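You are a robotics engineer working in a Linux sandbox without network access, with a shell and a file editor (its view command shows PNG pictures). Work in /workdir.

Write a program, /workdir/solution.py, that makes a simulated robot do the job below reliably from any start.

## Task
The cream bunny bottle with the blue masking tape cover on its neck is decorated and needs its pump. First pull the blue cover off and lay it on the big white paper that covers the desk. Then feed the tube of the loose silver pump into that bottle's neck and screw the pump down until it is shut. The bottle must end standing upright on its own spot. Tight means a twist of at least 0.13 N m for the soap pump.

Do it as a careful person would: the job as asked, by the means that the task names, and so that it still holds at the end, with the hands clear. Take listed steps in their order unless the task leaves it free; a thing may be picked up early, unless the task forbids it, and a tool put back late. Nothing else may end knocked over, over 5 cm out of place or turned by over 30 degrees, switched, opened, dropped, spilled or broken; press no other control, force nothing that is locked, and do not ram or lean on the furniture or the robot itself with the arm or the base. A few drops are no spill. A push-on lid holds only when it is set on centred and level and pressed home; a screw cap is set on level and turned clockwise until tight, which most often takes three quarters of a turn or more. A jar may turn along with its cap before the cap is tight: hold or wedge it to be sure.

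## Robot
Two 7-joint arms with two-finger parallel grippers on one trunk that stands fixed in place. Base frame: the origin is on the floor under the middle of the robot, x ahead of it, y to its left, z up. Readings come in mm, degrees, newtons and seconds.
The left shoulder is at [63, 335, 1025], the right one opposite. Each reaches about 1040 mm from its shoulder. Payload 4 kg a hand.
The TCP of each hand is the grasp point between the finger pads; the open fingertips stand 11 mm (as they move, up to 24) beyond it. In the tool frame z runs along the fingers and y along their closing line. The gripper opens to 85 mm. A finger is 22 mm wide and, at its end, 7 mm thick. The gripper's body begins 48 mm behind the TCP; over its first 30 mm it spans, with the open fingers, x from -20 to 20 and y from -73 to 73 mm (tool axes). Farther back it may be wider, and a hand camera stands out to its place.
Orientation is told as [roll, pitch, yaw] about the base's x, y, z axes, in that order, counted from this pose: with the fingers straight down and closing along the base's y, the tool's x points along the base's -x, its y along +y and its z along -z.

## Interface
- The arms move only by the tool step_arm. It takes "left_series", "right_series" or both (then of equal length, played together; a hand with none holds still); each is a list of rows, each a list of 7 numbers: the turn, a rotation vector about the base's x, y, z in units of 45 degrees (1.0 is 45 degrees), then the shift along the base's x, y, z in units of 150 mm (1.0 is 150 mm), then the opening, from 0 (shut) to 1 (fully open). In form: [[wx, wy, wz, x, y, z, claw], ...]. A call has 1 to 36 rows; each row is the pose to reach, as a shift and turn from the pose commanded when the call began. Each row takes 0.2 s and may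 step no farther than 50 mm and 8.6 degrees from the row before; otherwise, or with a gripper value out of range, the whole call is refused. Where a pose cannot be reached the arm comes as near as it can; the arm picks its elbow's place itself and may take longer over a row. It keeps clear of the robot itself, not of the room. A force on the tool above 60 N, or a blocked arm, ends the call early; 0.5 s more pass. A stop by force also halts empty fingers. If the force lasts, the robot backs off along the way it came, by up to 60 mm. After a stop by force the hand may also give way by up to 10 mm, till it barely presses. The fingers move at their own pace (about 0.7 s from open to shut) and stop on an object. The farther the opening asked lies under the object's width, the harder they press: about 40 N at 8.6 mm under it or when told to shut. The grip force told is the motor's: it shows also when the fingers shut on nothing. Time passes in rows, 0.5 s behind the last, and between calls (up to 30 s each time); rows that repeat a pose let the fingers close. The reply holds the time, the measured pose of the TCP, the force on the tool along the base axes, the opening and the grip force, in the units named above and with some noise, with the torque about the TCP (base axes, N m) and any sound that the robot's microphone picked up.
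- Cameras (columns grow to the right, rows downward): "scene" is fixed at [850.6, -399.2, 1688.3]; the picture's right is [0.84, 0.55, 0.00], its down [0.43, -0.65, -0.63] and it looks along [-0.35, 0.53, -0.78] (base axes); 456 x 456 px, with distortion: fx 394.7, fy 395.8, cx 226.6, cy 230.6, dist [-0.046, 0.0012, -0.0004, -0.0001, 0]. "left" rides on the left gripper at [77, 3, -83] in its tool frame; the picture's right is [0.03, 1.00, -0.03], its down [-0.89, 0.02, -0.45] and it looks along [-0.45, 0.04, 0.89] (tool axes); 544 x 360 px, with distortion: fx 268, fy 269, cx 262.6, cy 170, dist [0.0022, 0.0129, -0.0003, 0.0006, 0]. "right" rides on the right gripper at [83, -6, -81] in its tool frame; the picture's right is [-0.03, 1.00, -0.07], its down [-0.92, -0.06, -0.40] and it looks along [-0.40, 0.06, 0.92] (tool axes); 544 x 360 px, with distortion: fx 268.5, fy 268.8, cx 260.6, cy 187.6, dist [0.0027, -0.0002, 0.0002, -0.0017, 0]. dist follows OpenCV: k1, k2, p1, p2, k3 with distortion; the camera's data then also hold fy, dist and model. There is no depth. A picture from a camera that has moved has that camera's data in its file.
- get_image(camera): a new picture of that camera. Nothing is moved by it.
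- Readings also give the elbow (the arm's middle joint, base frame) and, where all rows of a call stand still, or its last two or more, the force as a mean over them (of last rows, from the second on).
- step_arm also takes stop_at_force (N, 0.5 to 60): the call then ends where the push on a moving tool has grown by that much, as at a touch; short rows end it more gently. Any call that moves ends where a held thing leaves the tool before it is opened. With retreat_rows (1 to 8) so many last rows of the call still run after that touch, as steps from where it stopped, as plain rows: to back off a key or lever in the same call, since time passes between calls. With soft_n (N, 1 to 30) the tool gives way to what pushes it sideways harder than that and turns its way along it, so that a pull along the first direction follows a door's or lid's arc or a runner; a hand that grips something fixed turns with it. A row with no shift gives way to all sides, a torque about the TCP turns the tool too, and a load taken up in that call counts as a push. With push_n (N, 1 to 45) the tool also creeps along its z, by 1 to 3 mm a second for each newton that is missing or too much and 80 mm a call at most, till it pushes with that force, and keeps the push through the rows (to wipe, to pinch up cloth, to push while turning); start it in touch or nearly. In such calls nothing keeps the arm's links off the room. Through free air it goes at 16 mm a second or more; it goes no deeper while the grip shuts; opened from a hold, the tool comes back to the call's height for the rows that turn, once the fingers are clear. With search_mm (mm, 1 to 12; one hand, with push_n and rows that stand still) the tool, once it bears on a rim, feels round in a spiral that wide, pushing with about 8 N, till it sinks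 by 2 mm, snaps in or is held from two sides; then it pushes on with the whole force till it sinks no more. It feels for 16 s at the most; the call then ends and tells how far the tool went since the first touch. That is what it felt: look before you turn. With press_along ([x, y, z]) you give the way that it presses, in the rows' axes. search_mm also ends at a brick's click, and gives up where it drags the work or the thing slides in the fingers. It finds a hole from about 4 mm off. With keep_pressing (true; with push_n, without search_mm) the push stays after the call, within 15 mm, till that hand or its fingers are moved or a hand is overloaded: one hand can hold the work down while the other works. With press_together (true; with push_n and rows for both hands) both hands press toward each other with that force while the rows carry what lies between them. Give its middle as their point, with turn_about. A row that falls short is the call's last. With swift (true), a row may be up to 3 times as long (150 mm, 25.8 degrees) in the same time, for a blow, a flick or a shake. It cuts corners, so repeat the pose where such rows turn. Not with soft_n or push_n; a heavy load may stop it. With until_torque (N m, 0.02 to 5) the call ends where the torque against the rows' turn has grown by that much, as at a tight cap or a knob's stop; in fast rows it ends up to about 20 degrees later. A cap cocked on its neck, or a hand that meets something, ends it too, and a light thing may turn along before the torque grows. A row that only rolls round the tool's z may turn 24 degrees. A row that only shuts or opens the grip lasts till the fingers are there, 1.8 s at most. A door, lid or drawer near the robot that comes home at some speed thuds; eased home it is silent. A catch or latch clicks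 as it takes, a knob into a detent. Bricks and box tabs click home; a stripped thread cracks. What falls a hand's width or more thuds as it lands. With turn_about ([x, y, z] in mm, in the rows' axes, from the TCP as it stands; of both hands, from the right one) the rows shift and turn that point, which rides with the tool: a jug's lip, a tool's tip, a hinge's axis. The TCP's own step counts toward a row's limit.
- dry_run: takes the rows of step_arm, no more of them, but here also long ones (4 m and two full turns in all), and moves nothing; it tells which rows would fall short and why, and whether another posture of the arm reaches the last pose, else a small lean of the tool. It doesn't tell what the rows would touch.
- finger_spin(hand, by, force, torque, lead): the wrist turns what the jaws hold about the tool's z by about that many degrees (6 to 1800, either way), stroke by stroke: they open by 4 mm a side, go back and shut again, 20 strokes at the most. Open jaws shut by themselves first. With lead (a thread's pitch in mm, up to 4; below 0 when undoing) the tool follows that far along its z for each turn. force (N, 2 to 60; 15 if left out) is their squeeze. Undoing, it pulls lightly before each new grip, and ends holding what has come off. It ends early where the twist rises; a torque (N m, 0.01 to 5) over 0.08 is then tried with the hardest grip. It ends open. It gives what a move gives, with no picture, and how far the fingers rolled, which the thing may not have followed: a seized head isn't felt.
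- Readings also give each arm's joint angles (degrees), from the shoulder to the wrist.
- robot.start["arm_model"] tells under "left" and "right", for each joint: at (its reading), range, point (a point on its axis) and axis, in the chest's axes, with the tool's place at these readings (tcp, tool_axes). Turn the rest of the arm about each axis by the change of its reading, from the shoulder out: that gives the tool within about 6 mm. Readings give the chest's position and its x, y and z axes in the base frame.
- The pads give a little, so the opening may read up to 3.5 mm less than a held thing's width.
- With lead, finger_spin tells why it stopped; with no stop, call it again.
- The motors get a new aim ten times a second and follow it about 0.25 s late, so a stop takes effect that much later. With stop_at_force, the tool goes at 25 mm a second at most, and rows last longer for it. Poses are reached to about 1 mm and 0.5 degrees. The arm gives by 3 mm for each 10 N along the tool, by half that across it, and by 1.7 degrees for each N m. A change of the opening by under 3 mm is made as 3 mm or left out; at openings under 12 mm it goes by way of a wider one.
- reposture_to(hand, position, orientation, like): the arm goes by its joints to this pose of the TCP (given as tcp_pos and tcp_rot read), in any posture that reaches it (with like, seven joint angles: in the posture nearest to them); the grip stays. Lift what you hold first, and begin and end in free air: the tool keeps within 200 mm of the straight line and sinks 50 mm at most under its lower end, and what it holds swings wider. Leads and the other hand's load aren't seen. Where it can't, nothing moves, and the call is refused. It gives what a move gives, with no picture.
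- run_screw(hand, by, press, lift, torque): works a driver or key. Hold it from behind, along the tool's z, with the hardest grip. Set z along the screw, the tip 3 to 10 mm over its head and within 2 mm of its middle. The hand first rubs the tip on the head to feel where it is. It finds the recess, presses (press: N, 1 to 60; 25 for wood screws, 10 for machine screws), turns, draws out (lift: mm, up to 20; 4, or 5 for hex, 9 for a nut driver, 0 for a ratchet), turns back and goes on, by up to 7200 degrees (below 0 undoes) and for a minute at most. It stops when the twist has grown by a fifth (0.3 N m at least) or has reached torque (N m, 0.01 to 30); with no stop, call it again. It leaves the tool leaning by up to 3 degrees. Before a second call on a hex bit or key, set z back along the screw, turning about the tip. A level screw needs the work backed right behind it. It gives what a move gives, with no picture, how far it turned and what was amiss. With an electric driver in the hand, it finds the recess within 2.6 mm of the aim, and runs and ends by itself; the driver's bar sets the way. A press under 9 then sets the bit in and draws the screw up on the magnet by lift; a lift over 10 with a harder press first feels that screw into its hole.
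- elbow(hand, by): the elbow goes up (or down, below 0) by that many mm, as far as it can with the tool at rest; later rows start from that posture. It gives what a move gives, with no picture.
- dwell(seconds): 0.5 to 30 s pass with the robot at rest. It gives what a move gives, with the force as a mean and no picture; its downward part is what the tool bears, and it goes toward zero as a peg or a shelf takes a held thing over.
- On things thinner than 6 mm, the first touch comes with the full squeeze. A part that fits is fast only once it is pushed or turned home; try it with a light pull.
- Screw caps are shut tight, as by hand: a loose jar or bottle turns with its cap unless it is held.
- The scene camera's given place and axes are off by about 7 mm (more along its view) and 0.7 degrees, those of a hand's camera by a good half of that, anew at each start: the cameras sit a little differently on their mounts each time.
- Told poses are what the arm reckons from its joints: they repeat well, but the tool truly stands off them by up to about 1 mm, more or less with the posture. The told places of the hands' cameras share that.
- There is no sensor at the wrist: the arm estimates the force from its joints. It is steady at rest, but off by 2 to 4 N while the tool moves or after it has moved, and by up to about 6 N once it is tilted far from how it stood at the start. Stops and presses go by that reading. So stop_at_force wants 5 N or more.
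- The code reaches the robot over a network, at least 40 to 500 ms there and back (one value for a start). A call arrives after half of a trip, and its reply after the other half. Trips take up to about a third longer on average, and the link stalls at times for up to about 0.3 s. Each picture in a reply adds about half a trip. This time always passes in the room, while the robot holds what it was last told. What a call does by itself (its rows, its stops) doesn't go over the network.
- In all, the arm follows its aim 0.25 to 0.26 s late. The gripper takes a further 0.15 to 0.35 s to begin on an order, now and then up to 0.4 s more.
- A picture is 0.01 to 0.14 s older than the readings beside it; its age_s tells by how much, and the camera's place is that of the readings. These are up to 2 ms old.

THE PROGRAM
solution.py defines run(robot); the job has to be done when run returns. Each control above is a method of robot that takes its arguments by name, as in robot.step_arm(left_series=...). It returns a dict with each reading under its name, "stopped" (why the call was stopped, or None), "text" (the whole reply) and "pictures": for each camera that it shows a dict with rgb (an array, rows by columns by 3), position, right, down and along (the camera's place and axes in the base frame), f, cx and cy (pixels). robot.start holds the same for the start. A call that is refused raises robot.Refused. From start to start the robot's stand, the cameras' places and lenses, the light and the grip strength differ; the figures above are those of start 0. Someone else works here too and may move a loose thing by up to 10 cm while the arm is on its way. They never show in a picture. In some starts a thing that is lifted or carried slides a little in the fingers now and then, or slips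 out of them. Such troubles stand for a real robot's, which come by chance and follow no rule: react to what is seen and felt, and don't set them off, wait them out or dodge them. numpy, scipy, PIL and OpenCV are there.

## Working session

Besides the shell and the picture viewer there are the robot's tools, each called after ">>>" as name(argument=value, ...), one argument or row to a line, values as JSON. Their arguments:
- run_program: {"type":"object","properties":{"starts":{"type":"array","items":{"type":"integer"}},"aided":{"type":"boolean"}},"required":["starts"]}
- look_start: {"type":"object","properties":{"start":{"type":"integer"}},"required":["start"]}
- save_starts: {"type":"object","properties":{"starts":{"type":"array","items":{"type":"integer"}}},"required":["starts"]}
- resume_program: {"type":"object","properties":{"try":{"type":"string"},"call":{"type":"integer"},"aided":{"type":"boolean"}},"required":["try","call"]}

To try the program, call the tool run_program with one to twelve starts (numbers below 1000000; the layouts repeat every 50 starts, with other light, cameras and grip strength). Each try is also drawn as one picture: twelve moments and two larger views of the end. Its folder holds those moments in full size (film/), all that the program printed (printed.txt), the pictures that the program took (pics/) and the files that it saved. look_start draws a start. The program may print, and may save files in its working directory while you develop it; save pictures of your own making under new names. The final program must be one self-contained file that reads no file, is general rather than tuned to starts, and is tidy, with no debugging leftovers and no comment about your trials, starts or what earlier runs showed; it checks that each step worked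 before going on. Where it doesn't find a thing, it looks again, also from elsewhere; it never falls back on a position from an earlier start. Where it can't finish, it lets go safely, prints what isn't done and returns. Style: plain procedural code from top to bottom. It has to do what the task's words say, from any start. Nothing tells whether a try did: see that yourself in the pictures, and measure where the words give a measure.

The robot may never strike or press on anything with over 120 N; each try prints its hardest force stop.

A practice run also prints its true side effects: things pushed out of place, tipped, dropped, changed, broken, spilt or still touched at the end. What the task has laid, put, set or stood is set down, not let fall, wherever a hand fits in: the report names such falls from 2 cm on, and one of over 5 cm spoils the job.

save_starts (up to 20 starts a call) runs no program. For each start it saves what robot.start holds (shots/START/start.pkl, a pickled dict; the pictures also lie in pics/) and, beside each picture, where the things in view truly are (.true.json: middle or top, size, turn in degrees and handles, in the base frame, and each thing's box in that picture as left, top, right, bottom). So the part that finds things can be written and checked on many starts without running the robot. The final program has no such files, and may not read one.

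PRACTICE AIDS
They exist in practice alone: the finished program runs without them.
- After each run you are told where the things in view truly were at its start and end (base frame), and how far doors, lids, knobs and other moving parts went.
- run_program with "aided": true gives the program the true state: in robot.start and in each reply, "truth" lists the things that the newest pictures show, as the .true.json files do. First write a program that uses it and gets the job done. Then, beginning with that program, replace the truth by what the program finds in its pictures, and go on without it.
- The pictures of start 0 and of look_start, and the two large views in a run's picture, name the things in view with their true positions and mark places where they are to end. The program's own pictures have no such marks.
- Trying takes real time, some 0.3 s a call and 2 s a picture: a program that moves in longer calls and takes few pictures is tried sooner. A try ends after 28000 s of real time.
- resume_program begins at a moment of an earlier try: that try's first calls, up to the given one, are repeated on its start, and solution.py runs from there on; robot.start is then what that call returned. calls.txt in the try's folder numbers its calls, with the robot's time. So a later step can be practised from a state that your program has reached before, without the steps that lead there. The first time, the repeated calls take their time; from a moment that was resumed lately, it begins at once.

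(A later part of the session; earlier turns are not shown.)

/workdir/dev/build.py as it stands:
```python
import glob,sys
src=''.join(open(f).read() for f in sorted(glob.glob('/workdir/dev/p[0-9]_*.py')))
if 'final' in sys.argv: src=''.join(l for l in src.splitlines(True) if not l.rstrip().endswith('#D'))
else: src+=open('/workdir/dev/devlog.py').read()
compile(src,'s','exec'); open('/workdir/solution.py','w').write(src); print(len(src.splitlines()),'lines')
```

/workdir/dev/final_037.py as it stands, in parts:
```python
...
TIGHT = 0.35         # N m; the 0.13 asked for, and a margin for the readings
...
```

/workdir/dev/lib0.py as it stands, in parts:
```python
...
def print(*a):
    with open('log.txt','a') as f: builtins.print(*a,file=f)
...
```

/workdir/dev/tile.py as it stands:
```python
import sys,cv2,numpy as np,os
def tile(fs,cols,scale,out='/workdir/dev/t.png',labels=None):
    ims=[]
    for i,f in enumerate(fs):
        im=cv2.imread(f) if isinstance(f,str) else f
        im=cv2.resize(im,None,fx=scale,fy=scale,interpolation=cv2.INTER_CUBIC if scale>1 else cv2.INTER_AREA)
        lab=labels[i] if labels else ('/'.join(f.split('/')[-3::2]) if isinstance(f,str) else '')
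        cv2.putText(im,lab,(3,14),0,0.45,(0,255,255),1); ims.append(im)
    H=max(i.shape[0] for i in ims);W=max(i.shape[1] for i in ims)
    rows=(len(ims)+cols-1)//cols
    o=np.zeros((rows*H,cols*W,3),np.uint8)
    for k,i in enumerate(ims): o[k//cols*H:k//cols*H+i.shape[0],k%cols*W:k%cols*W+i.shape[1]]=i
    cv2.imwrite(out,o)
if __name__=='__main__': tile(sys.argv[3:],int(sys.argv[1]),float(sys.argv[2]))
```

>>> run_program(
  starts=[152,153,154,155,156,157,158,159,161,162,163,164],
)

```text
start 152: the program ran to its end; ended at 473 s after 232 calls; force stops 0; side effects: none; picture: runs/039_start152/film.png
truly, at the start (base frame, mm): soap dispenser bottle middle [742.0, 181.0, 798.0], turned -84.0 degrees; masking tape cover middle [742.0, 181.0, 864.0], turned -84.0 degrees; soap pump plunger middle [603.0, -19.0, 740.0], slid to -0.0 (shut 0.0, open 11.0); flat paintbrush middle [702.0, 389.0, 729.0], turned -57.0 degrees; soap pump middle [691.0, -11.0, 740.0], turned -84.0 degrees
truly, at the end (base frame, mm): soap dispenser bottle middle [741.0, 180.0, 798.0], turned -85.0 degrees; soap pump plunger middle [749.0, 178.0, 899.0], slid to -0.0 (shut 0.0, open 11.0); soap pump middle [741.0, 180.0, 811.0], turned 73.0 degrees
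truly, parts that move: soap pump plunger slides from 0 (shut) to 11 (open) mm: -0 at the start, -0 to -0 on the way, -0 at the end; ink pad lid turns from 0 (shut) to 180 (open) degrees: 180 at the start, 180 to 180 on the way, 180 at the end
The pump is shut after 361 degrees, with 1.03 N m.
Done.

start 153: the program ran to its end; ended at 486 s after 213 calls; force stops 0; side effects: none; picture: runs/039_start153/film.png
truly, at the start (base frame, mm): soap dispenser bottle middle [789.0, 38.0, 816.0], turned -90.0 degrees; soap pump plunger middle [629.0, -151.0, 757.0], slid to -0.0 (shut 0.0, open 12.0); soap pump middle [718.0, -152.0, 757.0], turned -90.0 degrees; masking tape cover middle [789.0, 38.0, 883.0], turned -90.0 degrees
truly, at the end (base frame, mm): soap dispenser bottle middle [787.0, 39.0, 816.0], turned -91.0 degrees; soap pump plunger middle [796.0, 36.0, 919.0], slid to -0.0 (shut 0.0, open 12.0); soap pump middle [787.0, 39.0, 830.0], turned 70.0 degrees
truly, parts that move: soap pump plunger slides from 0 (shut) to 12 (open) mm: -0 at the start, -0 to -0 on the way, -0 at the end; ink pad lid turns from 0 (shut) to 180 (open) degrees: 180 at the start, 180 to 180 on the way, 180 at the end
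The pump is shut after 363 degrees, with 1.44 N m.
Done.

start 154: the program ran to its end; ended at 508 s after 267 calls; force stops 0; side effects: none; picture: runs/039_start154/film.png
truly, at the start (base frame, mm): soap dispenser bottle middle [829.0, 73.0, 802.0], turned -91.0 degrees; glitter jar lid middle [648.0, -236.0, 842.0], turned -2.0 degrees; glitter jar middle [648.0, -236.0, 787.0], turned -2.0 degrees; masking tape cover middle [829.0, 73.0, 868.0], turned -91.0 degrees; soap pump plunger middle [667.0, -112.0, 743.0], slid to -0.0 (shut 0.0, open 12.0); soap pump middle [756.0, -115.0, 743.0], turned -91.0 degrees
truly, at the end (base frame, mm): soap dispenser bottle middle [829.0, 72.0, 802.0], turned -92.0 degrees; glitter jar lid middle [648.0, -236.0, 842.0], turned -2.0 degrees; soap pump plunger middle [837.0, 69.0, 904.0], slid to -0.0 (shut 0.0, open 12.0); glitter jar middle [648.0, -236.0, 787.0], turned -2.0 degrees; soap pump middle [829.0, 72.0, 815.0], turned 71.0 degrees
truly, parts that move: soap pump plunger slides from 0 (shut) to 12 (open) mm: -0 at the start, -0 to -0 on the way, -0 at the end; ink pad lid turns from 0 (shut) to 180 (open) degrees: 180 at the start, 180 to 180 on the way, 180 at the end
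Trying again, as the cover did not come off in the fingers
The pump is shut after 363 degrees, with 1.53 N m.
Done.

start 155: the program ran to its end; ended at 475 s after 243 calls; force stops 0; side effects: none; picture: runs/039_start155/film.png
truly, at the start (base frame, mm): soap dispenser bottle middle [759.0, 124.0, 810.0], turned -83.0 degrees; glitter jar lid middle [596.0, 125.0, 843.0], turned 94.0 degrees; glitter jar middle [596.0, 125.0, 792.0], turned 94.0 degrees; flat paintbrush middle [620.0, 275.0, 741.0], turned -21.0 degrees; masking tape cover middle [759.0, 124.0, 876.0], turned -83.0 degrees; soap pump plunger middle [625.0, -80.0, 752.0], slid to -0.0 (shut 0.0, open 12.0); soap pump middle [712.0, -70.0, 752.0], turned -83.0 degrees
truly, at the end (base frame, mm): soap dispenser bottle middle [758.0, 124.0, 810.0], turned -84.0 degrees; glitter jar lid middle [596.0, 125.0, 843.0], turned 94.0 degrees; soap pump plunger middle [767.0, 124.0, 911.0], slid to -0.0 (shut 0.0, open 12.0); soap pump middle [758.0, 124.0, 823.0], turned 88.0 degrees; glitter jar middle [596.0, 125.0, 792.0], turned 94.0 degrees; flat paintbrush middle [620.0, 275.0, 741.0], turned -21.0 degrees
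truly, parts that move: soap pump plunger slides from 0 (shut) to 12 (open) mm: -0 at the start, -0 to -0 on the way, -0 at the end; ink pad lid turns from 0 (shut) to 180 (open) degrees: 180 at the start, 180 to 180 on the way, 180 at the end
The pump is shut after 363 degrees, with 1.09 N m.
Done.

start 156: the program ran to its end; ended at 483 s after 260 calls; force stops 0; side effects: none; picture: runs/039_start156/film.png
truly, at the start (base frame, mm): soap dispenser bottle middle [802.0, 103.0, 800.0], turned -87.0 degrees; kitchen roll middle [611.0, -239.0, 838.0], turned -92.0 degrees; soap pump plunger middle [654.0, -88.0, 742.0], slid to -0.0 (shut 0.0, open 11.0); funnel middle [604.0, 81.0, 783.0], turned 28.0 degrees; soap pump middle [742.0, -85.0, 743.0], turned -87.0 degrees
truly, at the end (base frame, mm): soap dispenser bottle middle [802.0, 103.0, 800.0], turned -88.0 degrees; kitchen roll middle [611.0, -239.0, 838.0], turned -92.0 degrees; soap pump plunger middle [809.0, 98.0, 901.0], slid to -0.0 (shut 0.0, open 11.0); soap pump middle [802.0, 103.0, 814.0], turned 51.0 degrees; funnel middle [604.0, 81.0, 783.0], turned 28.0 degrees
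truly, parts that move: soap pump plunger slides from 0 (shut) to 11 (open) mm: -0 at the start, -0 to -0 on the way, -0 at the end
The pump is shut after 360 degrees, with 1.03 N m.
Done.

start 157: the program ran to its end; ended at 454 s after 209 calls; force stops 0; side effects: none; picture: runs/039_start157/film.png
truly, at the start (base frame, mm): soap dispenser bottle middle [790.0, 139.0, 808.0], turned -88.0 degrees; soap pump plunger middle [637.0, -55.0, 749.0], slid to -0.0 (shut 0.0, open 12.0); soap pump middle [726.0, -53.0, 749.0], turned -88.0 degrees; masking tape cover middle [790.0, 139.0, 875.0], turned -88.0 degrees
truly, at the end (base frame, mm): soap dispenser bottle middle [787.0, 140.0, 808.0], turned -90.0 degrees; soap pump plunger middle [796.0, 137.0, 911.0], slid to -0.0 (shut 0.0, open 12.0); soap pump middle [787.0, 140.0, 822.0], turned 69.0 degrees
truly, parts that move: soap pump plunger slides from 0 (shut) to 12 (open) mm: -0 at the start, -0 to -0 on the way, -0 at the end
The pump is shut after 362 degrees, with 0.47 N m.
Done.

start 158: the program ran to its end; ended at 457 s after 226 calls; force stops 0; side effects: none; picture: runs/039_start158/film.png
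truly, at the start (base frame, mm): soap dispenser bottle middle [756.0, 40.0, 862.0], turned -91.0 degrees; soap pump plunger middle [582.0, -153.0, 800.0], slid to -0.0 (shut 0.0, open 12.0); dark wax jar lid middle [590.0, 25.0, 868.0], turned 124.0 degrees; soap pump middle [676.0, -156.0, 801.0], turned -91.0 degrees; dark wax jar middle [590.0, 25.0, 829.0], turned 124.0 degrees; masking tape cover middle [756.0, 40.0, 933.0], turned -91.0 degrees
truly, at the end (base frame, mm): soap dispenser bottle middle [756.0, 39.0, 862.0], turned -90.0 degrees; soap pump plunger middle [765.0, 36.0, 971.0], slid to -0.0 (shut 0.0, open 12.0); dark wax jar lid middle [590.0, 25.0, 868.0], turned 124.0 degrees; soap pump middle [756.0, 39.0, 877.0], turned 75.0 degrees; dark wax jar middle [590.0, 25.0, 829.0], turned 124.0 degrees
truly, parts that move: soap pump plunger slides from 0 (shut) to 12 (open) mm: -0 at the start, -0 to -0 on the way, -0 at the end; ink pad lid turns from 0 (shut) to 180 (open) degrees: 180 at the start, 180 to 180 on the way, 180 at the end
The pump is shut after 364 degrees, with 1.11 N m.
Done.

start 159: the program ran to its end; ended at 586 s after 261 calls; force stops 0; side effects: none; picture: runs/039_start159/film.png
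truly, at the start (base frame, mm): soap dispenser bottle middle [812.0, 200.0, 765.0], turned -83.0 degrees; glitter jar lid middle [577.0, 156.0, 805.0], turned -38.0 degrees; glitter jar middle [577.0, 156.0, 752.0], turned -38.0 degrees; soap pump plunger middle [681.0, 9.0, 709.0], slid to -0.0 (shut 0.0, open 11.0); masking tape cover middle [812.0, 200.0, 828.0], turned -83.0 degrees; soap pump middle [765.0, 21.0, 709.0], turned -81.0 degrees; flat paintbrush middle [721.0, 310.0, 699.0], turned -23.0 degrees
truly, at the end (base frame, mm): soap dispenser bottle middle [813.0, 198.0, 765.0], turned -85.0 degrees; glitter jar lid middle [577.0, 156.0, 805.0], turned -38.0 degrees; soap pump plunger middle [821.0, 197.0, 862.0], slid to -0.0 (shut 0.0, open 11.0); glitter jar middle [577.0, 156.0, 752.0], turned -38.0 degrees; soap pump middle [813.0, 198.0, 778.0], turned 81.0 degrees
truly, parts that move: soap pump plunger slides from 0 (shut) to 11 (open) mm: -0 at the start, -0 to -0 on the way, -0 at the end; ink pad lid turns from 0 (shut) to 180 (open) degrees: 180 at the start, 180 to 180 on the way, 180 at the end
The pump is shut after 361 degrees, with 0.75 N m.
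Done.

start 161: the program ran to its end; ended at 490 s after 232 calls; force stops 0; side effects: none; picture: runs/039_start161/film.png
truly, at the start (base frame, mm): soap dispenser bottle middle [779.0, 63.0, 817.0], turned -88.0 degrees; soap pump plunger middle [628.0, -131.0, 759.0], slid to -0.0 (shut 0.0, open 12.0); glitter jar lid middle [588.0, 43.0, 859.0], turned -9.0 degrees; soap pump middle [717.0, -128.0, 759.0], turned -87.0 degrees; glitter jar middle [588.0, 43.0, 804.0], turned -9.0 degrees; masking tape cover middle [779.0, 63.0, 884.0], turned -88.0 degrees
truly, at the end (base frame, mm): soap dispenser bottle middle [777.0, 62.0, 817.0], turned -89.0 degrees; glitter jar lid middle [588.0, 43.0, 859.0], turned -9.0 degrees; soap pump plunger middle [786.0, 62.0, 919.0], slid to -0.0 (shut 0.0, open 12.0); soap pump middle [777.0, 62.0, 831.0], turned 90.0 degrees; glitter jar middle [588.0, 43.0, 804.0], turned -9.0 degrees
truly, parts that move: soap pump plunger slides from 0 (shut) to 12 (open) mm: -0 at the start, -0 to -0 on the way, -0 at the end
The pump is shut after 361 degrees, with 1.34 N m.
Done.

start 162: the program ran to its end; ended at 469 s after 234 calls; force stops 0; side effects: none; picture: runs/039_start162/film.png
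truly, at the start (base frame, mm): soap dispenser bottle middle [782.0, 25.0, 787.0], turned -94.0 degrees; funnel middle [498.0, -357.0, 773.0], turned -60.0 degrees; soap pump plunger middle [617.0, -145.0, 730.0], slid to -0.0 (shut 0.0, open 11.0); masking tape cover middle [782.0, 25.0, 851.0], turned -94.0 degrees; soap pump middle [702.0, -150.0, 731.0], turned -93.0 degrees; flat paintbrush middle [699.0, 197.0, 720.0], turned 32.0 degrees; wooden stir stick middle [822.0, -333.0, 718.0], turned -31.0 degrees
truly, at the end (base frame, mm): soap dispenser bottle middle [780.0, 25.0, 787.0], turned -94.0 degrees; soap pump plunger middle [788.0, 24.0, 885.0], slid to -0.0 (shut 0.0, open 11.0); soap pump middle [780.0, 25.0, 800.0], turned 80.0 degrees; funnel middle [498.0, -357.0, 773.0], turned -60.0 degrees
truly, parts that move: soap pump plunger slides from 0 (shut) to 11 (open) mm: -0 at the start, -0 to -0 on the way, -0 at the end
Trying again, as the pump has swung round in the fingers
The pump is shut after 362 degrees, with 0.74 N m.
Done.

start 163: the program ran to its end; ended at 543 s after 225 calls; force stops 0; side effects: none; picture: runs/039_start163/film.png
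truly, at the start (base frame, mm): soap dispenser bottle middle [767.0, 54.0, 884.0], turned -94.0 degrees; soap pump plunger middle [581.0, -136.0, 820.0], slid to -0.0 (shut 0.0, open 13.0); masking tape cover middle [767.0, 54.0, 956.0], turned -94.0 degrees; soap pump middle [676.0, -143.0, 821.0], turned -94.0 degrees
truly, at the end (base frame, mm): soap dispenser bottle middle [766.0, 55.0, 884.0], turned -95.0 degrees; soap pump plunger middle [775.0, 53.0, 994.0], slid to -0.0 (shut 0.0, open 13.0); soap pump middle [766.0, 55.0, 898.0], turned 78.0 degrees
truly, parts that move: soap pump plunger slides from 0 (shut) to 13 (open) mm: -0 at the start, -0 to -0 on the way, -0 at the end; ink pad lid turns from 0 (shut) to 180 (open) degrees: 180 at the start, 180 to 180 on the way, 180 at the end
The pump is shut after 360 degrees, with 1.43 N m.
Done.

start 164: the program ran to its end; ended at 552 s after 295 calls; force stops 0; side effects: none; picture: runs/039_start164/film.png
truly, at the start (base frame, mm): soap dispenser bottle middle [797.0, 47.0, 781.0], turned -89.0 degrees; kitchen roll middle [609.0, 65.0, 818.0], turned -89.0 degrees; funnel middle [534.0, -346.0, 766.0], turned 19.0 degrees; soap pump plunger middle [649.0, -133.0, 725.0], slid to -0.0 (shut 0.0, open 11.0); masking tape cover middle [797.0, 47.0, 845.0], turned -89.0 degrees; soap pump middle [734.0, -129.0, 725.0], turned -87.0 degrees; flat paintbrush middle [743.0, 166.0, 715.0], turned 7.0 degrees
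truly, at the end (base frame, mm): soap dispenser bottle middle [797.0, 47.0, 781.0], turned -90.0 degrees; kitchen roll middle [609.0, 65.0, 818.0], turned -89.0 degrees; soap pump plunger middle [806.0, 45.0, 879.0], slid to -0.0 (shut 0.0, open 11.0); soap pump middle [797.0, 47.0, 794.0], turned 78.0 degrees; funnel middle [534.0, -346.0, 766.0], turned 19.0 degrees
truly, parts that move: soap pump plunger slides from 0 (shut) to 11 (open) mm: -0 at the start, -0 to -0 on the way, -0 at the end
The pump is shut after 365 degrees, with 1.42 N m.
Done.
```

```bash
cd /workdir
sed -n 55,125p runs/038_start146/calls.txt | tr '\n' ';'; echo; ls runs/038_start146/pics | grep png | tr '\n' ' '; python3 dev/build.py
```

```text
55 127.2 s step_arm;56 127.3 s get_image;57 132.2 s reposture_to;58 133.4 s step_arm;59 133.6 s get_image;60 135.3 s step_arm;61 136.9 s step_arm;62 138.5 s step_arm;63 139.8 s step_arm;64 141.2 s step_arm;65 142.5 s step_arm;66 144.1 s step_arm;67 145.3 s step_arm;68 147.1 s step_arm;69 148.3 s step_arm;70 150.0 s step_arm;71 151.2 s step_arm;72 152.8 s step_arm;73 154.0 s step_arm;74 155.4 s step_arm;75 156.7 s step_arm;76 158.3 s step_arm;77 159.5 s step_arm;78 160.9 s step_arm;79 162.3 s step_arm;80 163.8 s step_arm;81 165.2 s step_arm;82 166.6 s step_arm;83 168.2 s step_arm;84 169.8 s step_arm;85 171.1 s step_arm;86 172.5 s step_arm;87 174.1 s step_arm;88 174.9 s step_arm;89 176.8 s step_arm;90 178.3 s step_arm;91 181.0 s reposture_to;92 183.0 s step_arm;93 183.1 s get_image;94 185.5 s step_arm;95 187.2 s step_arm;96 188.4 s step_arm;97 190.1 s step_arm;98 192.5 s reposture_to;99 192.6 s get_image;100 195.2 s reposture_to;101 197.9 s reposture_to;102 198.0 s get_image;103 201.8 s reposture_to;104 204.5 s reposture_to;105 208.5 s reposture_to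;106 208.6 s get_image;107 212.1 s reposture_to;108 215.0 s reposture_to;109 215.1 s get_image;110 218.3 s reposture_to;111 221.3 s reposture_to;112 221.4 s get_image;113 224.0 s reposture_to;114 224.2 s get_image;115 224.4 s get_image;116 227.4 s reposture_to;117 229.6 s step_arm;118 229.7 s get_image;119 233.2 s step_arm;120 234.8 s step_arm;121 236.4 s step_arm;122 237.7 s step_arm;123 239.1 s step_arm;124 240.8 s step_arm;125 242.5 s step_arm;
000_left.png 000_right.png 000_scene.png 003_left.png 004_right.png 011_left.png 012_right.png 013_scene.png 015_left.png 017_right.png 020_left.png 024_right.png 028_left.png 034_right.png 038_left.png 042_right.png 046_left.png 050_right.png 052_left.png 055_right.png 059_right.png 061_right.png 064_right.png 066_right.png 068_right.png 070_right.png 074_right.png 113_right.png 120_right.png 124_right.png 129_right.png 132_right.png 136_right.png 138_right.png 139_scene.png 142_right.png 209_right.png 221_right.png 223_right.png 225_right.png 232_right.png 234_right.png 236_right.png 246_right.png 248_right.png 251_right.png 254_right.png 265_right.png 275_right.png 285_right.png 295_right.png 304_right.png 324_right.png 332_right.png 339_right.png 1472 lines
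```

View /workdir/runs/038_start146/film.png

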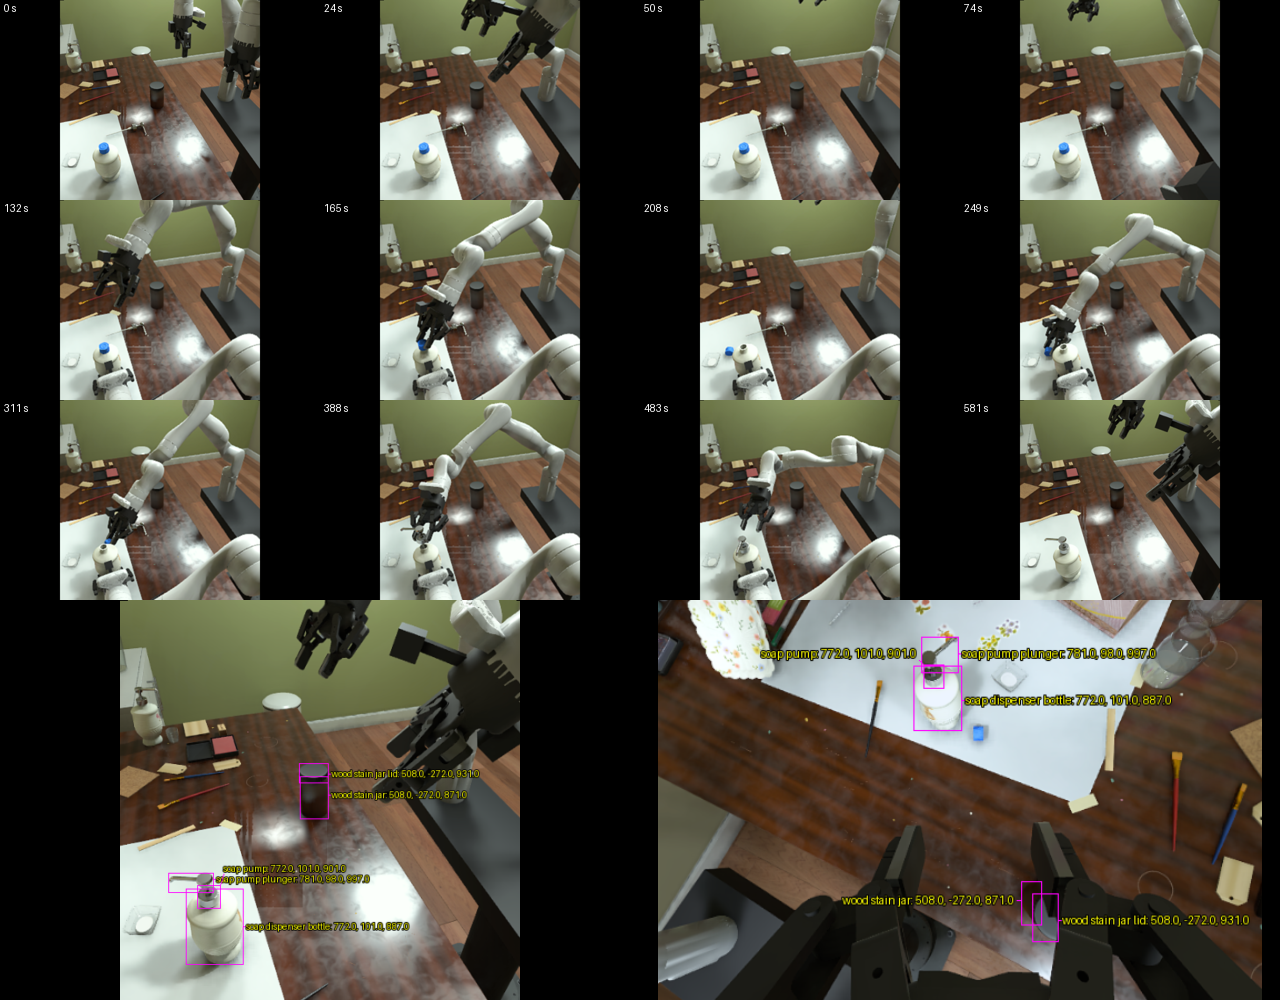

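>>> run_program(
  starts=[144,146,142,154],
  aided=true,
)

```text
start 144: the program ran to its end; ended at 524 s after 219 calls; force stops 0; side effects: none; picture: runs/040_start144/film.png
truly, at the start (base frame, mm): soap dispenser bottle middle [845.0, 51.0, 773.0], turned -90.0 degrees; soap pump plunger middle [695.0, -126.0, 718.0], slid to -0.0 (shut 0.0, open 11.0); frog money bank middle [644.0, 95.0, 757.0], turned -104.0 degrees; soap pump middle [779.0, -124.0, 718.0], turned -89.0 degrees
truly, at the end (base frame, mm): soap dispenser bottle middle [845.0, 51.0, 773.0], turned -89.0 degrees; soap pump plunger middle [853.0, 49.0, 870.0], slid to -0.0 (shut 0.0, open 11.0); frog money bank middle [644.0, 95.0, 757.0], turned -104.0 degrees; soap pump middle [845.0, 51.0, 786.0], turned 79.0 degrees
truly, parts that move: soap pump plunger slides from 0 (shut) to 11 (open) mm: -0 at the start, -0 to -0 on the way, -0 at the end; ink pad lid turns from 0 (shut) to 180 (open) degrees: 180 at the start, 180 to 180 on the way, 180 at the end
The pump is shut after 359 degrees, with 0.40 N m.
Done.

start 146: the program ran to its end; ended at 471 s after 240 calls; force stops 0; side effects: none; picture: runs/040_start146/film.png
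truly, at the start (base frame, mm): soap dispenser bottle middle [774.0, 101.0, 887.0], turned -86.0 degrees; wood stain jar lid middle [512.0, -282.0, 931.0], turned 18.0 degrees; wood stain jar middle [512.0, -282.0, 871.0], turned 18.0 degrees; soap pump plunger middle [615.0, -114.0, 823.0], slid to -0.0 (shut 0.0, open 13.0); soap pump middle [711.0, -108.0, 823.0], turned -86.0 degrees
truly, at the end (base frame, mm): soap dispenser bottle middle [773.0, 99.0, 887.0], turned -88.0 degrees; wood stain jar lid middle [512.0, -282.0, 931.0], turned 18.0 degrees; soap pump plunger middle [783.0, 97.0, 997.0], slid to -0.0 (shut 0.0, open 13.0); soap pump middle [773.0, 99.0, 901.0], turned 73.0 degrees; wood stain jar middle [512.0, -282.0, 871.0], turned 18.0 degrees
truly, parts that move: soap pump plunger slides from 0 (shut) to 13 (open) mm: -0 at the start, -0 to -0 on the way, -0 at the end; ink pad lid turns from 0 (shut) to 180 (open) degrees: 180 at the start, 180 to 180 on the way, 180 at the end
The pump is shut after 362 degrees, with 0.98 N m.
Done.

start 142: the program ran to its end; ended at 507 s after 245 calls; force stops 0; side effects: none; picture: runs/040_start142/film.png
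truly, at the start (base frame, mm): soap dispenser bottle middle [755.0, 76.0, 866.0], turned -89.0 degrees; wood stain jar lid middle [583.0, 87.0, 908.0], turned 173.0 degrees; wood stain jar middle [583.0, 87.0, 850.0], turned 173.0 degrees; soap pump plunger middle [588.0, -128.0, 803.0], slid to -0.0 (shut 0.0, open 12.0); soap pump middle [684.0, -126.0, 803.0], turned -88.0 degrees; masking tape cover middle [755.0, 76.0, 937.0], turned -89.0 degrees
truly, at the end (base frame, mm): soap dispenser bottle middle [754.0, 75.0, 866.0], turned -90.0 degrees; wood stain jar lid middle [583.0, 87.0, 908.0], turned 173.0 degrees; soap pump plunger middle [764.0, 76.0, 975.0], slid to -0.0 (shut 0.0, open 12.0); soap pump middle [754.0, 75.0, 880.0], turned 94.0 degrees; wood stain jar middle [583.0, 87.0, 850.0], turned 173.0 degrees
truly, parts that move: soap pump plunger slides from 0 (shut) to 12 (open) mm: -0 at the start, -0 to -0 on the way, -0 at the end; ink pad lid turns from 0 (shut) to 180 (open) degrees: 180 at the start, 180 to 180 on the way, 180 at the end
The pump is shut after 362 degrees, with 0.92 N m.
Done.

start 154: the program ran to its end; ended at 498 s after 268 calls; force stops 0; side effects: none; picture: runs/040_start154/film.png
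truly, at the start (base frame, mm): soap dispenser bottle middle [829.0, 73.0, 802.0], turned -91.0 degrees; glitter jar lid middle [648.0, -236.0, 842.0], turned -2.0 degrees; glitter jar middle [648.0, -236.0, 787.0], turned -2.0 degrees; masking tape cover middle [829.0, 73.0, 868.0], turned -91.0 degrees; soap pump plunger middle [667.0, -112.0, 743.0], slid to -0.0 (shut 0.0, open 12.0); soap pump middle [756.0, -115.0, 743.0], turned -91.0 degrees
truly, at the end (base frame, mm): soap dispenser bottle middle [829.0, 73.0, 802.0], turned -91.0 degrees; glitter jar lid middle [648.0, -236.0, 842.0], turned -2.0 degrees; soap pump plunger middle [837.0, 70.0, 904.0], slid to -0.0 (shut 0.0, open 12.0); glitter jar middle [648.0, -236.0, 787.0], turned -2.0 degrees; soap pump middle [829.0, 73.0, 815.0], turned 74.0 degrees
truly, parts that move: soap pump plunger slides from 0 (shut) to 12 (open) mm: -0 at the start, -0 to -0 on the way, -0 at the end; ink pad lid turns from 0 (shut) to 180 (open) degrees: 180 at the start, 180 to 180 on the way, 180 at the end
The pump is shut after 362 degrees, with 1.50 N m.
Done.
```

```bash
cd /workdir && for s in 146 142 154; do echo == $s; grep "^pull" runs/040_start$s/log.txt | awk '{printf "%s ld%s h%s F%s g%s c%s t%s b%s\n",$2,$4,$6,$8,$11,$13,$14,$16}' | awk 'NR<=4 || NR%2==0' | head -22; done; echo; grep -E "^turned|^twists|torque grew" runs/040_start144/log.txt | cut -c1-60 | tail -32; python3 dev/tile.py 2 1.0 runs/038_start146/pics/074_right.png runs/038_start146/pics/113_right.png; python3 - <<'E'
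import cv2,glob,numpy as np
t=cv2.imread('/workdir/dev/t.png'); f=cv2.imread(glob.glob('/workdir/runs/038_start146/film/05*')[0]); print(f.shape)
c=cv2.resize(f[230:350,30:150],(t.shape[0],)*2,interpolation=cv2.INTER_CUBIC); cv2.imwrite('/workdir/dev/t.png',np.hstack([t,c]))
E
```

```text
== 146
164.2 ld5.15 h4.2 F-0.3 g16.6 c3.75 t1 b0.19
165.4 ld5.15 h8.9 F0.1 g16.5 c8.75 t1 b0.19
167.4 ld5.15 h13.7 F0.0 g20.2 c11.75 t5 b0.19
168.8 ld5.15 h18.7 F1.3 g20.1 c16.75 t5 b0.19
171.6 ld5.15 h29.2 F1.0 g19.3 c26.75 t5 b0.19
174.4 ld5.15 h39.5 F1.0 g20.1 c36.75 t5 b0.19
== 142
160.6 ld5.15 h1.2 F-8.2 g14.4 c0.47 t0 b1.5
161.6 ld5.15 h3.4 F-9.9 g14.6 c3.47 t0 b2.5
163.0 ld5.15 h5.4 F-10.5 g14.8 c5.47 t0 b3.5
164.1 ld5.15 h6.6 F-11.1 g14.8 c6.47 t0 b4.5
166.0 ld5.15 h7.7 F-11.2 g14.8 c7.47 t0 b4.5
168.0 ld5.15 h9.8 F-11.7 g14.9 c9.47 t0 b4.5
170.0 ld5.15 h10.9 F-10.9 g14.3 c10.47 t0 b4.5
172.1 ld5.15 h13.0 F-9.6 g14.3 c12.47 t0 b4.5
174.0 ld5.15 h14.4 F-9.7 g14.2 c13.47 t0 b4.5
176.0 ld5.15 h15.5 F-9.7 g14.1 c15.47 t0 b4.5
177.9 ld5.15 h17.7 F-11.1 g14.5 c17.47 t0 b5.5
179.9 ld5.15 h19.1 F-12.4 g14.3 c18.47 t0 b5.5
181.8 ld5.15 h20.7 F-11.6 g15.0 c20.47 t0 b5.5
183.8 ld5.15 h22.1 F-11.4 g14.6 c21.47 t0 b5.5
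== 154
159.2 ld5.15 h1.8 F-9.0 g15.9 c1.19 t0 b1.24
160.3 ld5.15 h4.3 F-9.2 g15.3 c3.19 t0 b3.24
161.3 ld5.15 h6.1 F-11.6 g15.5 c5.19 t0 b4.24
162.3 ld5.15 h6.1 F-10.3 g15.6 c5.19 t0 b3.24
163.9 ld5.3 h7.8 F-11.0 g15.7 c7.19 t0 b4.24
165.6 ld5.3 h8.4 F-10.8 g16.1 c8.19 t0 b4.24
167.2 ld5.3 h9.5 F-11.3 g16.4 c9.19 t0 b4.24
168.9 ld5.3 h11.0 F-11.3 g15.6 c10.19 t0 b4.24
170.5 ld5.3 h11.4 F-11.1 g15.6 c11.19 t0 b4.24
172.2 ld5.45 h12.6 F-10.7 g15.3 c12.19 t0 b4.24
173.8 ld5.45 h13.9 F-10.6 g15.9 c13.19 t0 b4.24
175.5 ld5.45 h13.9 F-10.1 g15.7 c13.19 t0 b3.24
177.1 ld5.6 h15.5 F-10.5 g15.3 c15.19 t0 b4.24
178.8 ld5.6 h16.7 F-10.5 g16.1 c16.19 t0 b4.24
180.4 ld5.6 h16.8 F-9.3 g15.9 c16.19 t0 b3.24
182.0 ld5.75 h18.6 F-9.4 g15.8 c18.19 t0 b4.24
183.7 ld5.75 h19.7 F-9.5 g15.7 c19.19 t0 b4.24
185.3 ld5.75 h22.7 F-7.0 g15.5 c22.19 t0 b0.24
187.8 ld5.75 h34.8 F-2.4 g15.4 c34.19 t0 b0.24

turned 17.7 -0.18 -0.58 [0.4, -0.4, 0.5] 93.2
turned 35.6 -0.2 -0.24 [1.2, 1.1, -0.8] 92.3
turned 53.17 0.01 -0.41 [0.5, -1.2, -0.3] 91.9
turned 186.56 0.08 -0.6 [1.2, -1.4, -0.6] 44.2
turned 204.34 -0.04 -0.4 [1.9, -2.4, 0.2] 44.2
turned 222.61 -0.03 -0.3 [0.9, -1.9, 0.6] 44.9
turned 245.14 -0.04 -0.26 [2.1, 1.3, 1.5] 46.9
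turned 263.44 -0.01 -0.27 [1.4, 1.6, 0.2] 47.0
turned 281.33 -0.11 -0.19 [1.0, -0.6, 0.1] 46.5
turned 297.64 0.05 -0.55 [0.5, -0.7, 1.9] 46.9
turned 315.84 0.17 -0.26 [-0.1, -2.0, 0.5] 47.6
turned 333.42 -0.33 0.12 [2.9, -1.1, -1.0] 47.2
turned 337.14 0.05 0.23 [1.6, -1.3, -0.3] 47.5
turned 354.04 -0.35 -0.36 [1.9, -1.0, 0.7] 45.6
turned 358.04 -0.35 -0.01 [1.5, -1.1, 0.7] 45.2
twists [0.13 0.12 0.12 0.11]
twists [-0.28 -0.28 -0.28 -0.27]
(400, 640, 3)
```

View /workdir/dev/t.png

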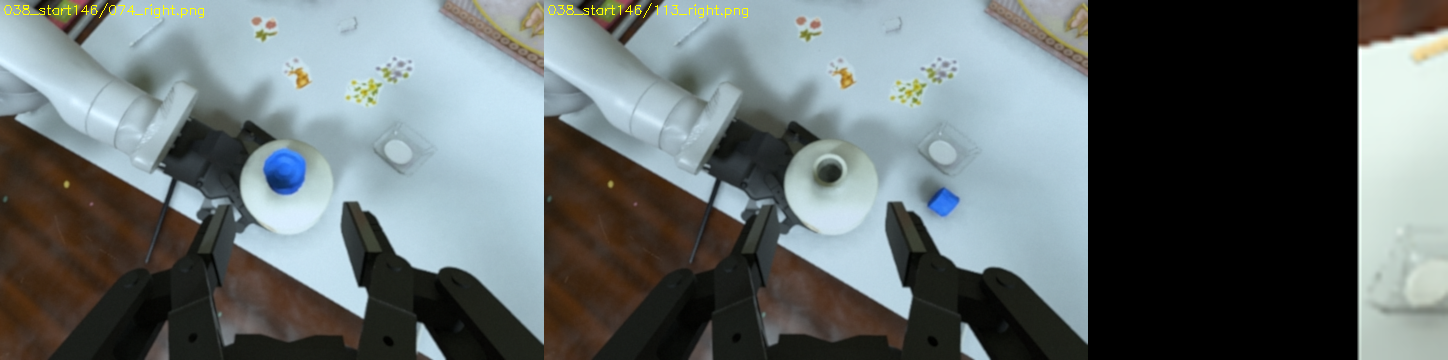

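```bash
cd /workdir && grep -h "      !" runs/0[234]*/log.txt | sed 's/[0-9.]\+/N/g' | cut -c1-170 | sort | uniq -c | sort -rn | head -20; for r in 022_start68 022_start72; do echo $r; grep -n -B4 -A3 -m1 -E "left the|slip|thud" runs/$r/log.txt | cut -c1-200; done
cat > solution.py <<'E'
def run(robot):
    def show(r):
        t = [x for x in (r.get("truth") or []) if "cover" in x["name"]]
        print(r["t"], r["right_tcp_pos"], r["right_finger_gap"], r["right_gripper_force"], r["right_force"], r["stopped"], [l for l in r["text"].split("\n") if l and not l.startswith(("t:", "left", "right", "chest"))], [(x["centre"], x["tilt"]) for x in t])
    show(robot.start)
    r = robot.get_image(camera="right")
    print([(x["centre"], x["tilt"]) for x in (r.get("truth") or []) if "cover" in x["name"]])
    show(robot.dwell(seconds=0.5))
E
```

```text
    191       ! stopped in row N (right hand): the force on the tool changed by as much as was asked; the commanded pose now lies on the row's line, as far along as the tool got
    179       ! stopped in row N (right hand): the torque grew by the amount asked; the commanded pose is now the measured one
     89       ! heard: pop
     70       ! stopped in row N (right hand): it sank and bears again, or is held from two sides; the commanded pose is now the measured one
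     49       ! the right tool went since the first touch: [-N, -N, -N]
     44       ! the right tool went since the first touch: [-N, N, -N]
     19       ! the right tool went since the first touch: [N, -N, -N]
     18       ! right hand out of reach, approached as far as the arm can: row N (row N: joint N at its end (N is at the shoulder); short by N mm and N degrees)
     14       ! the right tool went since the first touch: [N, N, -N]
     11       ! stopped in row N (right hand): the held thing left the tool; the commanded pose is now the measured one
     11       ! heard: thud
      5       ! heard: crack
      3       ! the right tool went since the first touch: [-N, -N, N]
      3       ! left hand out of reach, approached as far as the arm can: row N (row N: joint N at its end (N is at the shoulder); short by N mm and N degrees)
      2       ! the right tool went since the first touch: [N, N, N]
      2       ! right hand out of reach, approached as far as the arm can: row N (row N: joint N, N at its end (N is at the shoulder); short by N mm and N degrees)
      1       ! the right tool went since the first touch: [N, -N, N]
      1       ! the right tool went since the first touch: [-N, N, N]
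      1       ! heard: thud, thud
022_start68
123-    r 218.2 [ -5.51 -10.95 325.88] az 66.0 pt 20.0 F [-1.1, 0.4, 3.5] M 0.02 gap 34.3 q [  9  53  -7  46 -66  51  85] 
124-    r 219.7 [-65.21 -91.45 325.78] az 66.0 pt 20.0 F [-1.0, -0.3, 3.3] M 0.15 gap 34.3 q [  0  42 -10  68 -72  53 100] 
125-TROUBLE injected drop at [-65.21 -91.45 325.78]
126-    r 221.4 [-65.21 -91.25 325.58] az 66.1 pt 20.0 F [-0.8, -0.2, 3.7] M 0.19 gap 59.6 q [  0  42 -10  68 -72  53 100] 
127:      ! heard: thud
128-    r 223.8 [-65.31 -91.25 325.58] az 66.1 pt 20.0 F [-0.8, -0.4, 3.7] M 0.19 gap 0.0 q [  0  42 -10  68 -72  53 100] 
129-      ! heard: thud, thud
130-TROUBLE the pump's collar slipped out of the fingers
022_start72
74-      ! heard: pop
75-    r 139.0 [ -8.99  -7.14 164.07] az 34.1 pt 45.5 F [0.2, 0.3, -8.9] M 0.01 gap 30.8 q [ 21  52  -6  71 -16  13  26] 
76-    r 140.4 [ -9.59  -6.04 175.37] az 34.3 pt 44.9 F [-3.7, 2.9, 4.1] M -0.54 gap 24.8 q [ 21  51  -6  71 -16  14  26] 
77-    r 141.4 [ -9.29  -6.84 178.87] az 34.1 pt 44.8 F [-1.7, 1.3, 0.1] M -0.21 gap 0.0 q [ 21  51  -6  71 -16  14  26] 
78:      ! stopped in row 1 (right hand): the held thing left the tool; the commanded pose is now the measured one
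79-TROUBLE the cover did not come off in the fingers
80-    r 143.3 [ -8.79  -6.54 178.87] az 34.1 pt 44.8 F [-1.8, 3.0, 1.6] M -0.38 gap 54.8 q [ 21  51  -6  71 -16  14  26] 
81-    r 144.9 [-41.49 -29.04 217.67] az 34.1 pt 44.8 F [-0.7, 2.2, 1.1] M -0.16 gap 54.8 q [ 19  44  -7  79 -16  14  26] 
```

>>> resume_program(
  try="038_start146",
  call=87,
  aided=true,
)

```text
start 146: the program ran to its end; ended at 176 s after 2 calls; force stops 0; side effects: the hand isn't clear of dispenser; dispenser/tape was dropped, not set down; picture: runs/041_start146/film.png
truly, at the start (base frame, mm): soap dispenser bottle middle [774.0, 101.0, 887.0], turned -86.0 degrees; wood stain jar lid middle [512.0, -282.0, 931.0], turned 18.0 degrees; wood stain jar middle [512.0, -282.0, 871.0], turned 18.0 degrees; soap pump plunger middle [615.0, -114.0, 823.0], slid to -0.0 (shut 0.0, open 13.0); soap pump middle [711.0, -108.0, 823.0], turned -86.0 degrees
truly, at the end (base frame, mm): soap dispenser bottle middle [774.0, 100.0, 887.0], turned -86.0 degrees; masking tape cover middle [853.0, -19.0, 825.0], turned 175.0 degrees; flat paintbrush middle [690.0, 255.0, 811.0], turned 21.0 degrees; glue dish middle [922.0, 10.0, 818.0], turned 76.0 degrees; bunny cut-out middle [968.0, 208.0, 808.0], its own corners [[941.0, 188.0, 808.0], [964.0, 177.0, 808.0], [994.0, 226.0, 808.0], [959.0, 233.0, 808.0]], 100% lying open; yellow flower cut-out middle [989.0, 99.0, 808.0], its own corners [[969.0, 78.0, 808.0], [1011.0, 78.0, 808.0], [1014.0, 105.0, 808.0], [967.0, 120.0, 808.0]], 100% lying open; soap pump middle [711.0, -108.0, 823.0], turned -86.0 degrees; soap pump plunger middle [615.0, -114.0, 823.0], slid to -0.0 (shut 0.0, open 13.0); lilac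 flower cut-out middle [1049.0, 76.0, 808.0], its own corners [[1025.0, 63.0, 808.0], [1063.0, 52.0, 808.0], [1072.0, 88.0, 808.0], [1034.0, 105.0, 808.0]], 100% lying open; pink flower cut-out middle [1017.0, 309.0, 808.0], its own corners [[989.0, 291.0, 808.0], [1025.0, 284.0, 808.0], [1031.0, 337.0, 808.0], [1016.0, 340.0, 808.0]], 100% lying open; acrylic block middle [1086.0, 185.0, 813.0], turned -45.0 degrees; wooden stir stick middle [891.0, -256.0, 809.0], turned 22.0 degrees; glue bottle middle [1124.0, 280.0, 855.0], turned -21.0 degrees; glue bottle cap middle [1124.0, 280.0, 902.0], turned -21.0 degrees; cotton swab middle [898.0, 490.0, 811.0], turned -100.0 degrees; sealer jar middle [1121.0, 356.0, 863.0], turned -56.0 degrees
truly, parts that move: soap pump plunger slides from 0 (shut) to 13 (open) mm: -0 at the start, -0 to -0 on the way, -0 at the end
174.1 [731.5, 71.1, 1137.4] 55.4 0.0 [-0.1, -0.9, 1.4] None [] [([853.0, -19.0, 825.0], 90)]
[([853.0, -19.0, 825.0], 90)]
175.4 [731.5, 71.1, 1137.4] 55.4 0.1 [-0.1, -0.9, 1.2] None [] [([853.0, -19.0, 825.0], 90)]
```

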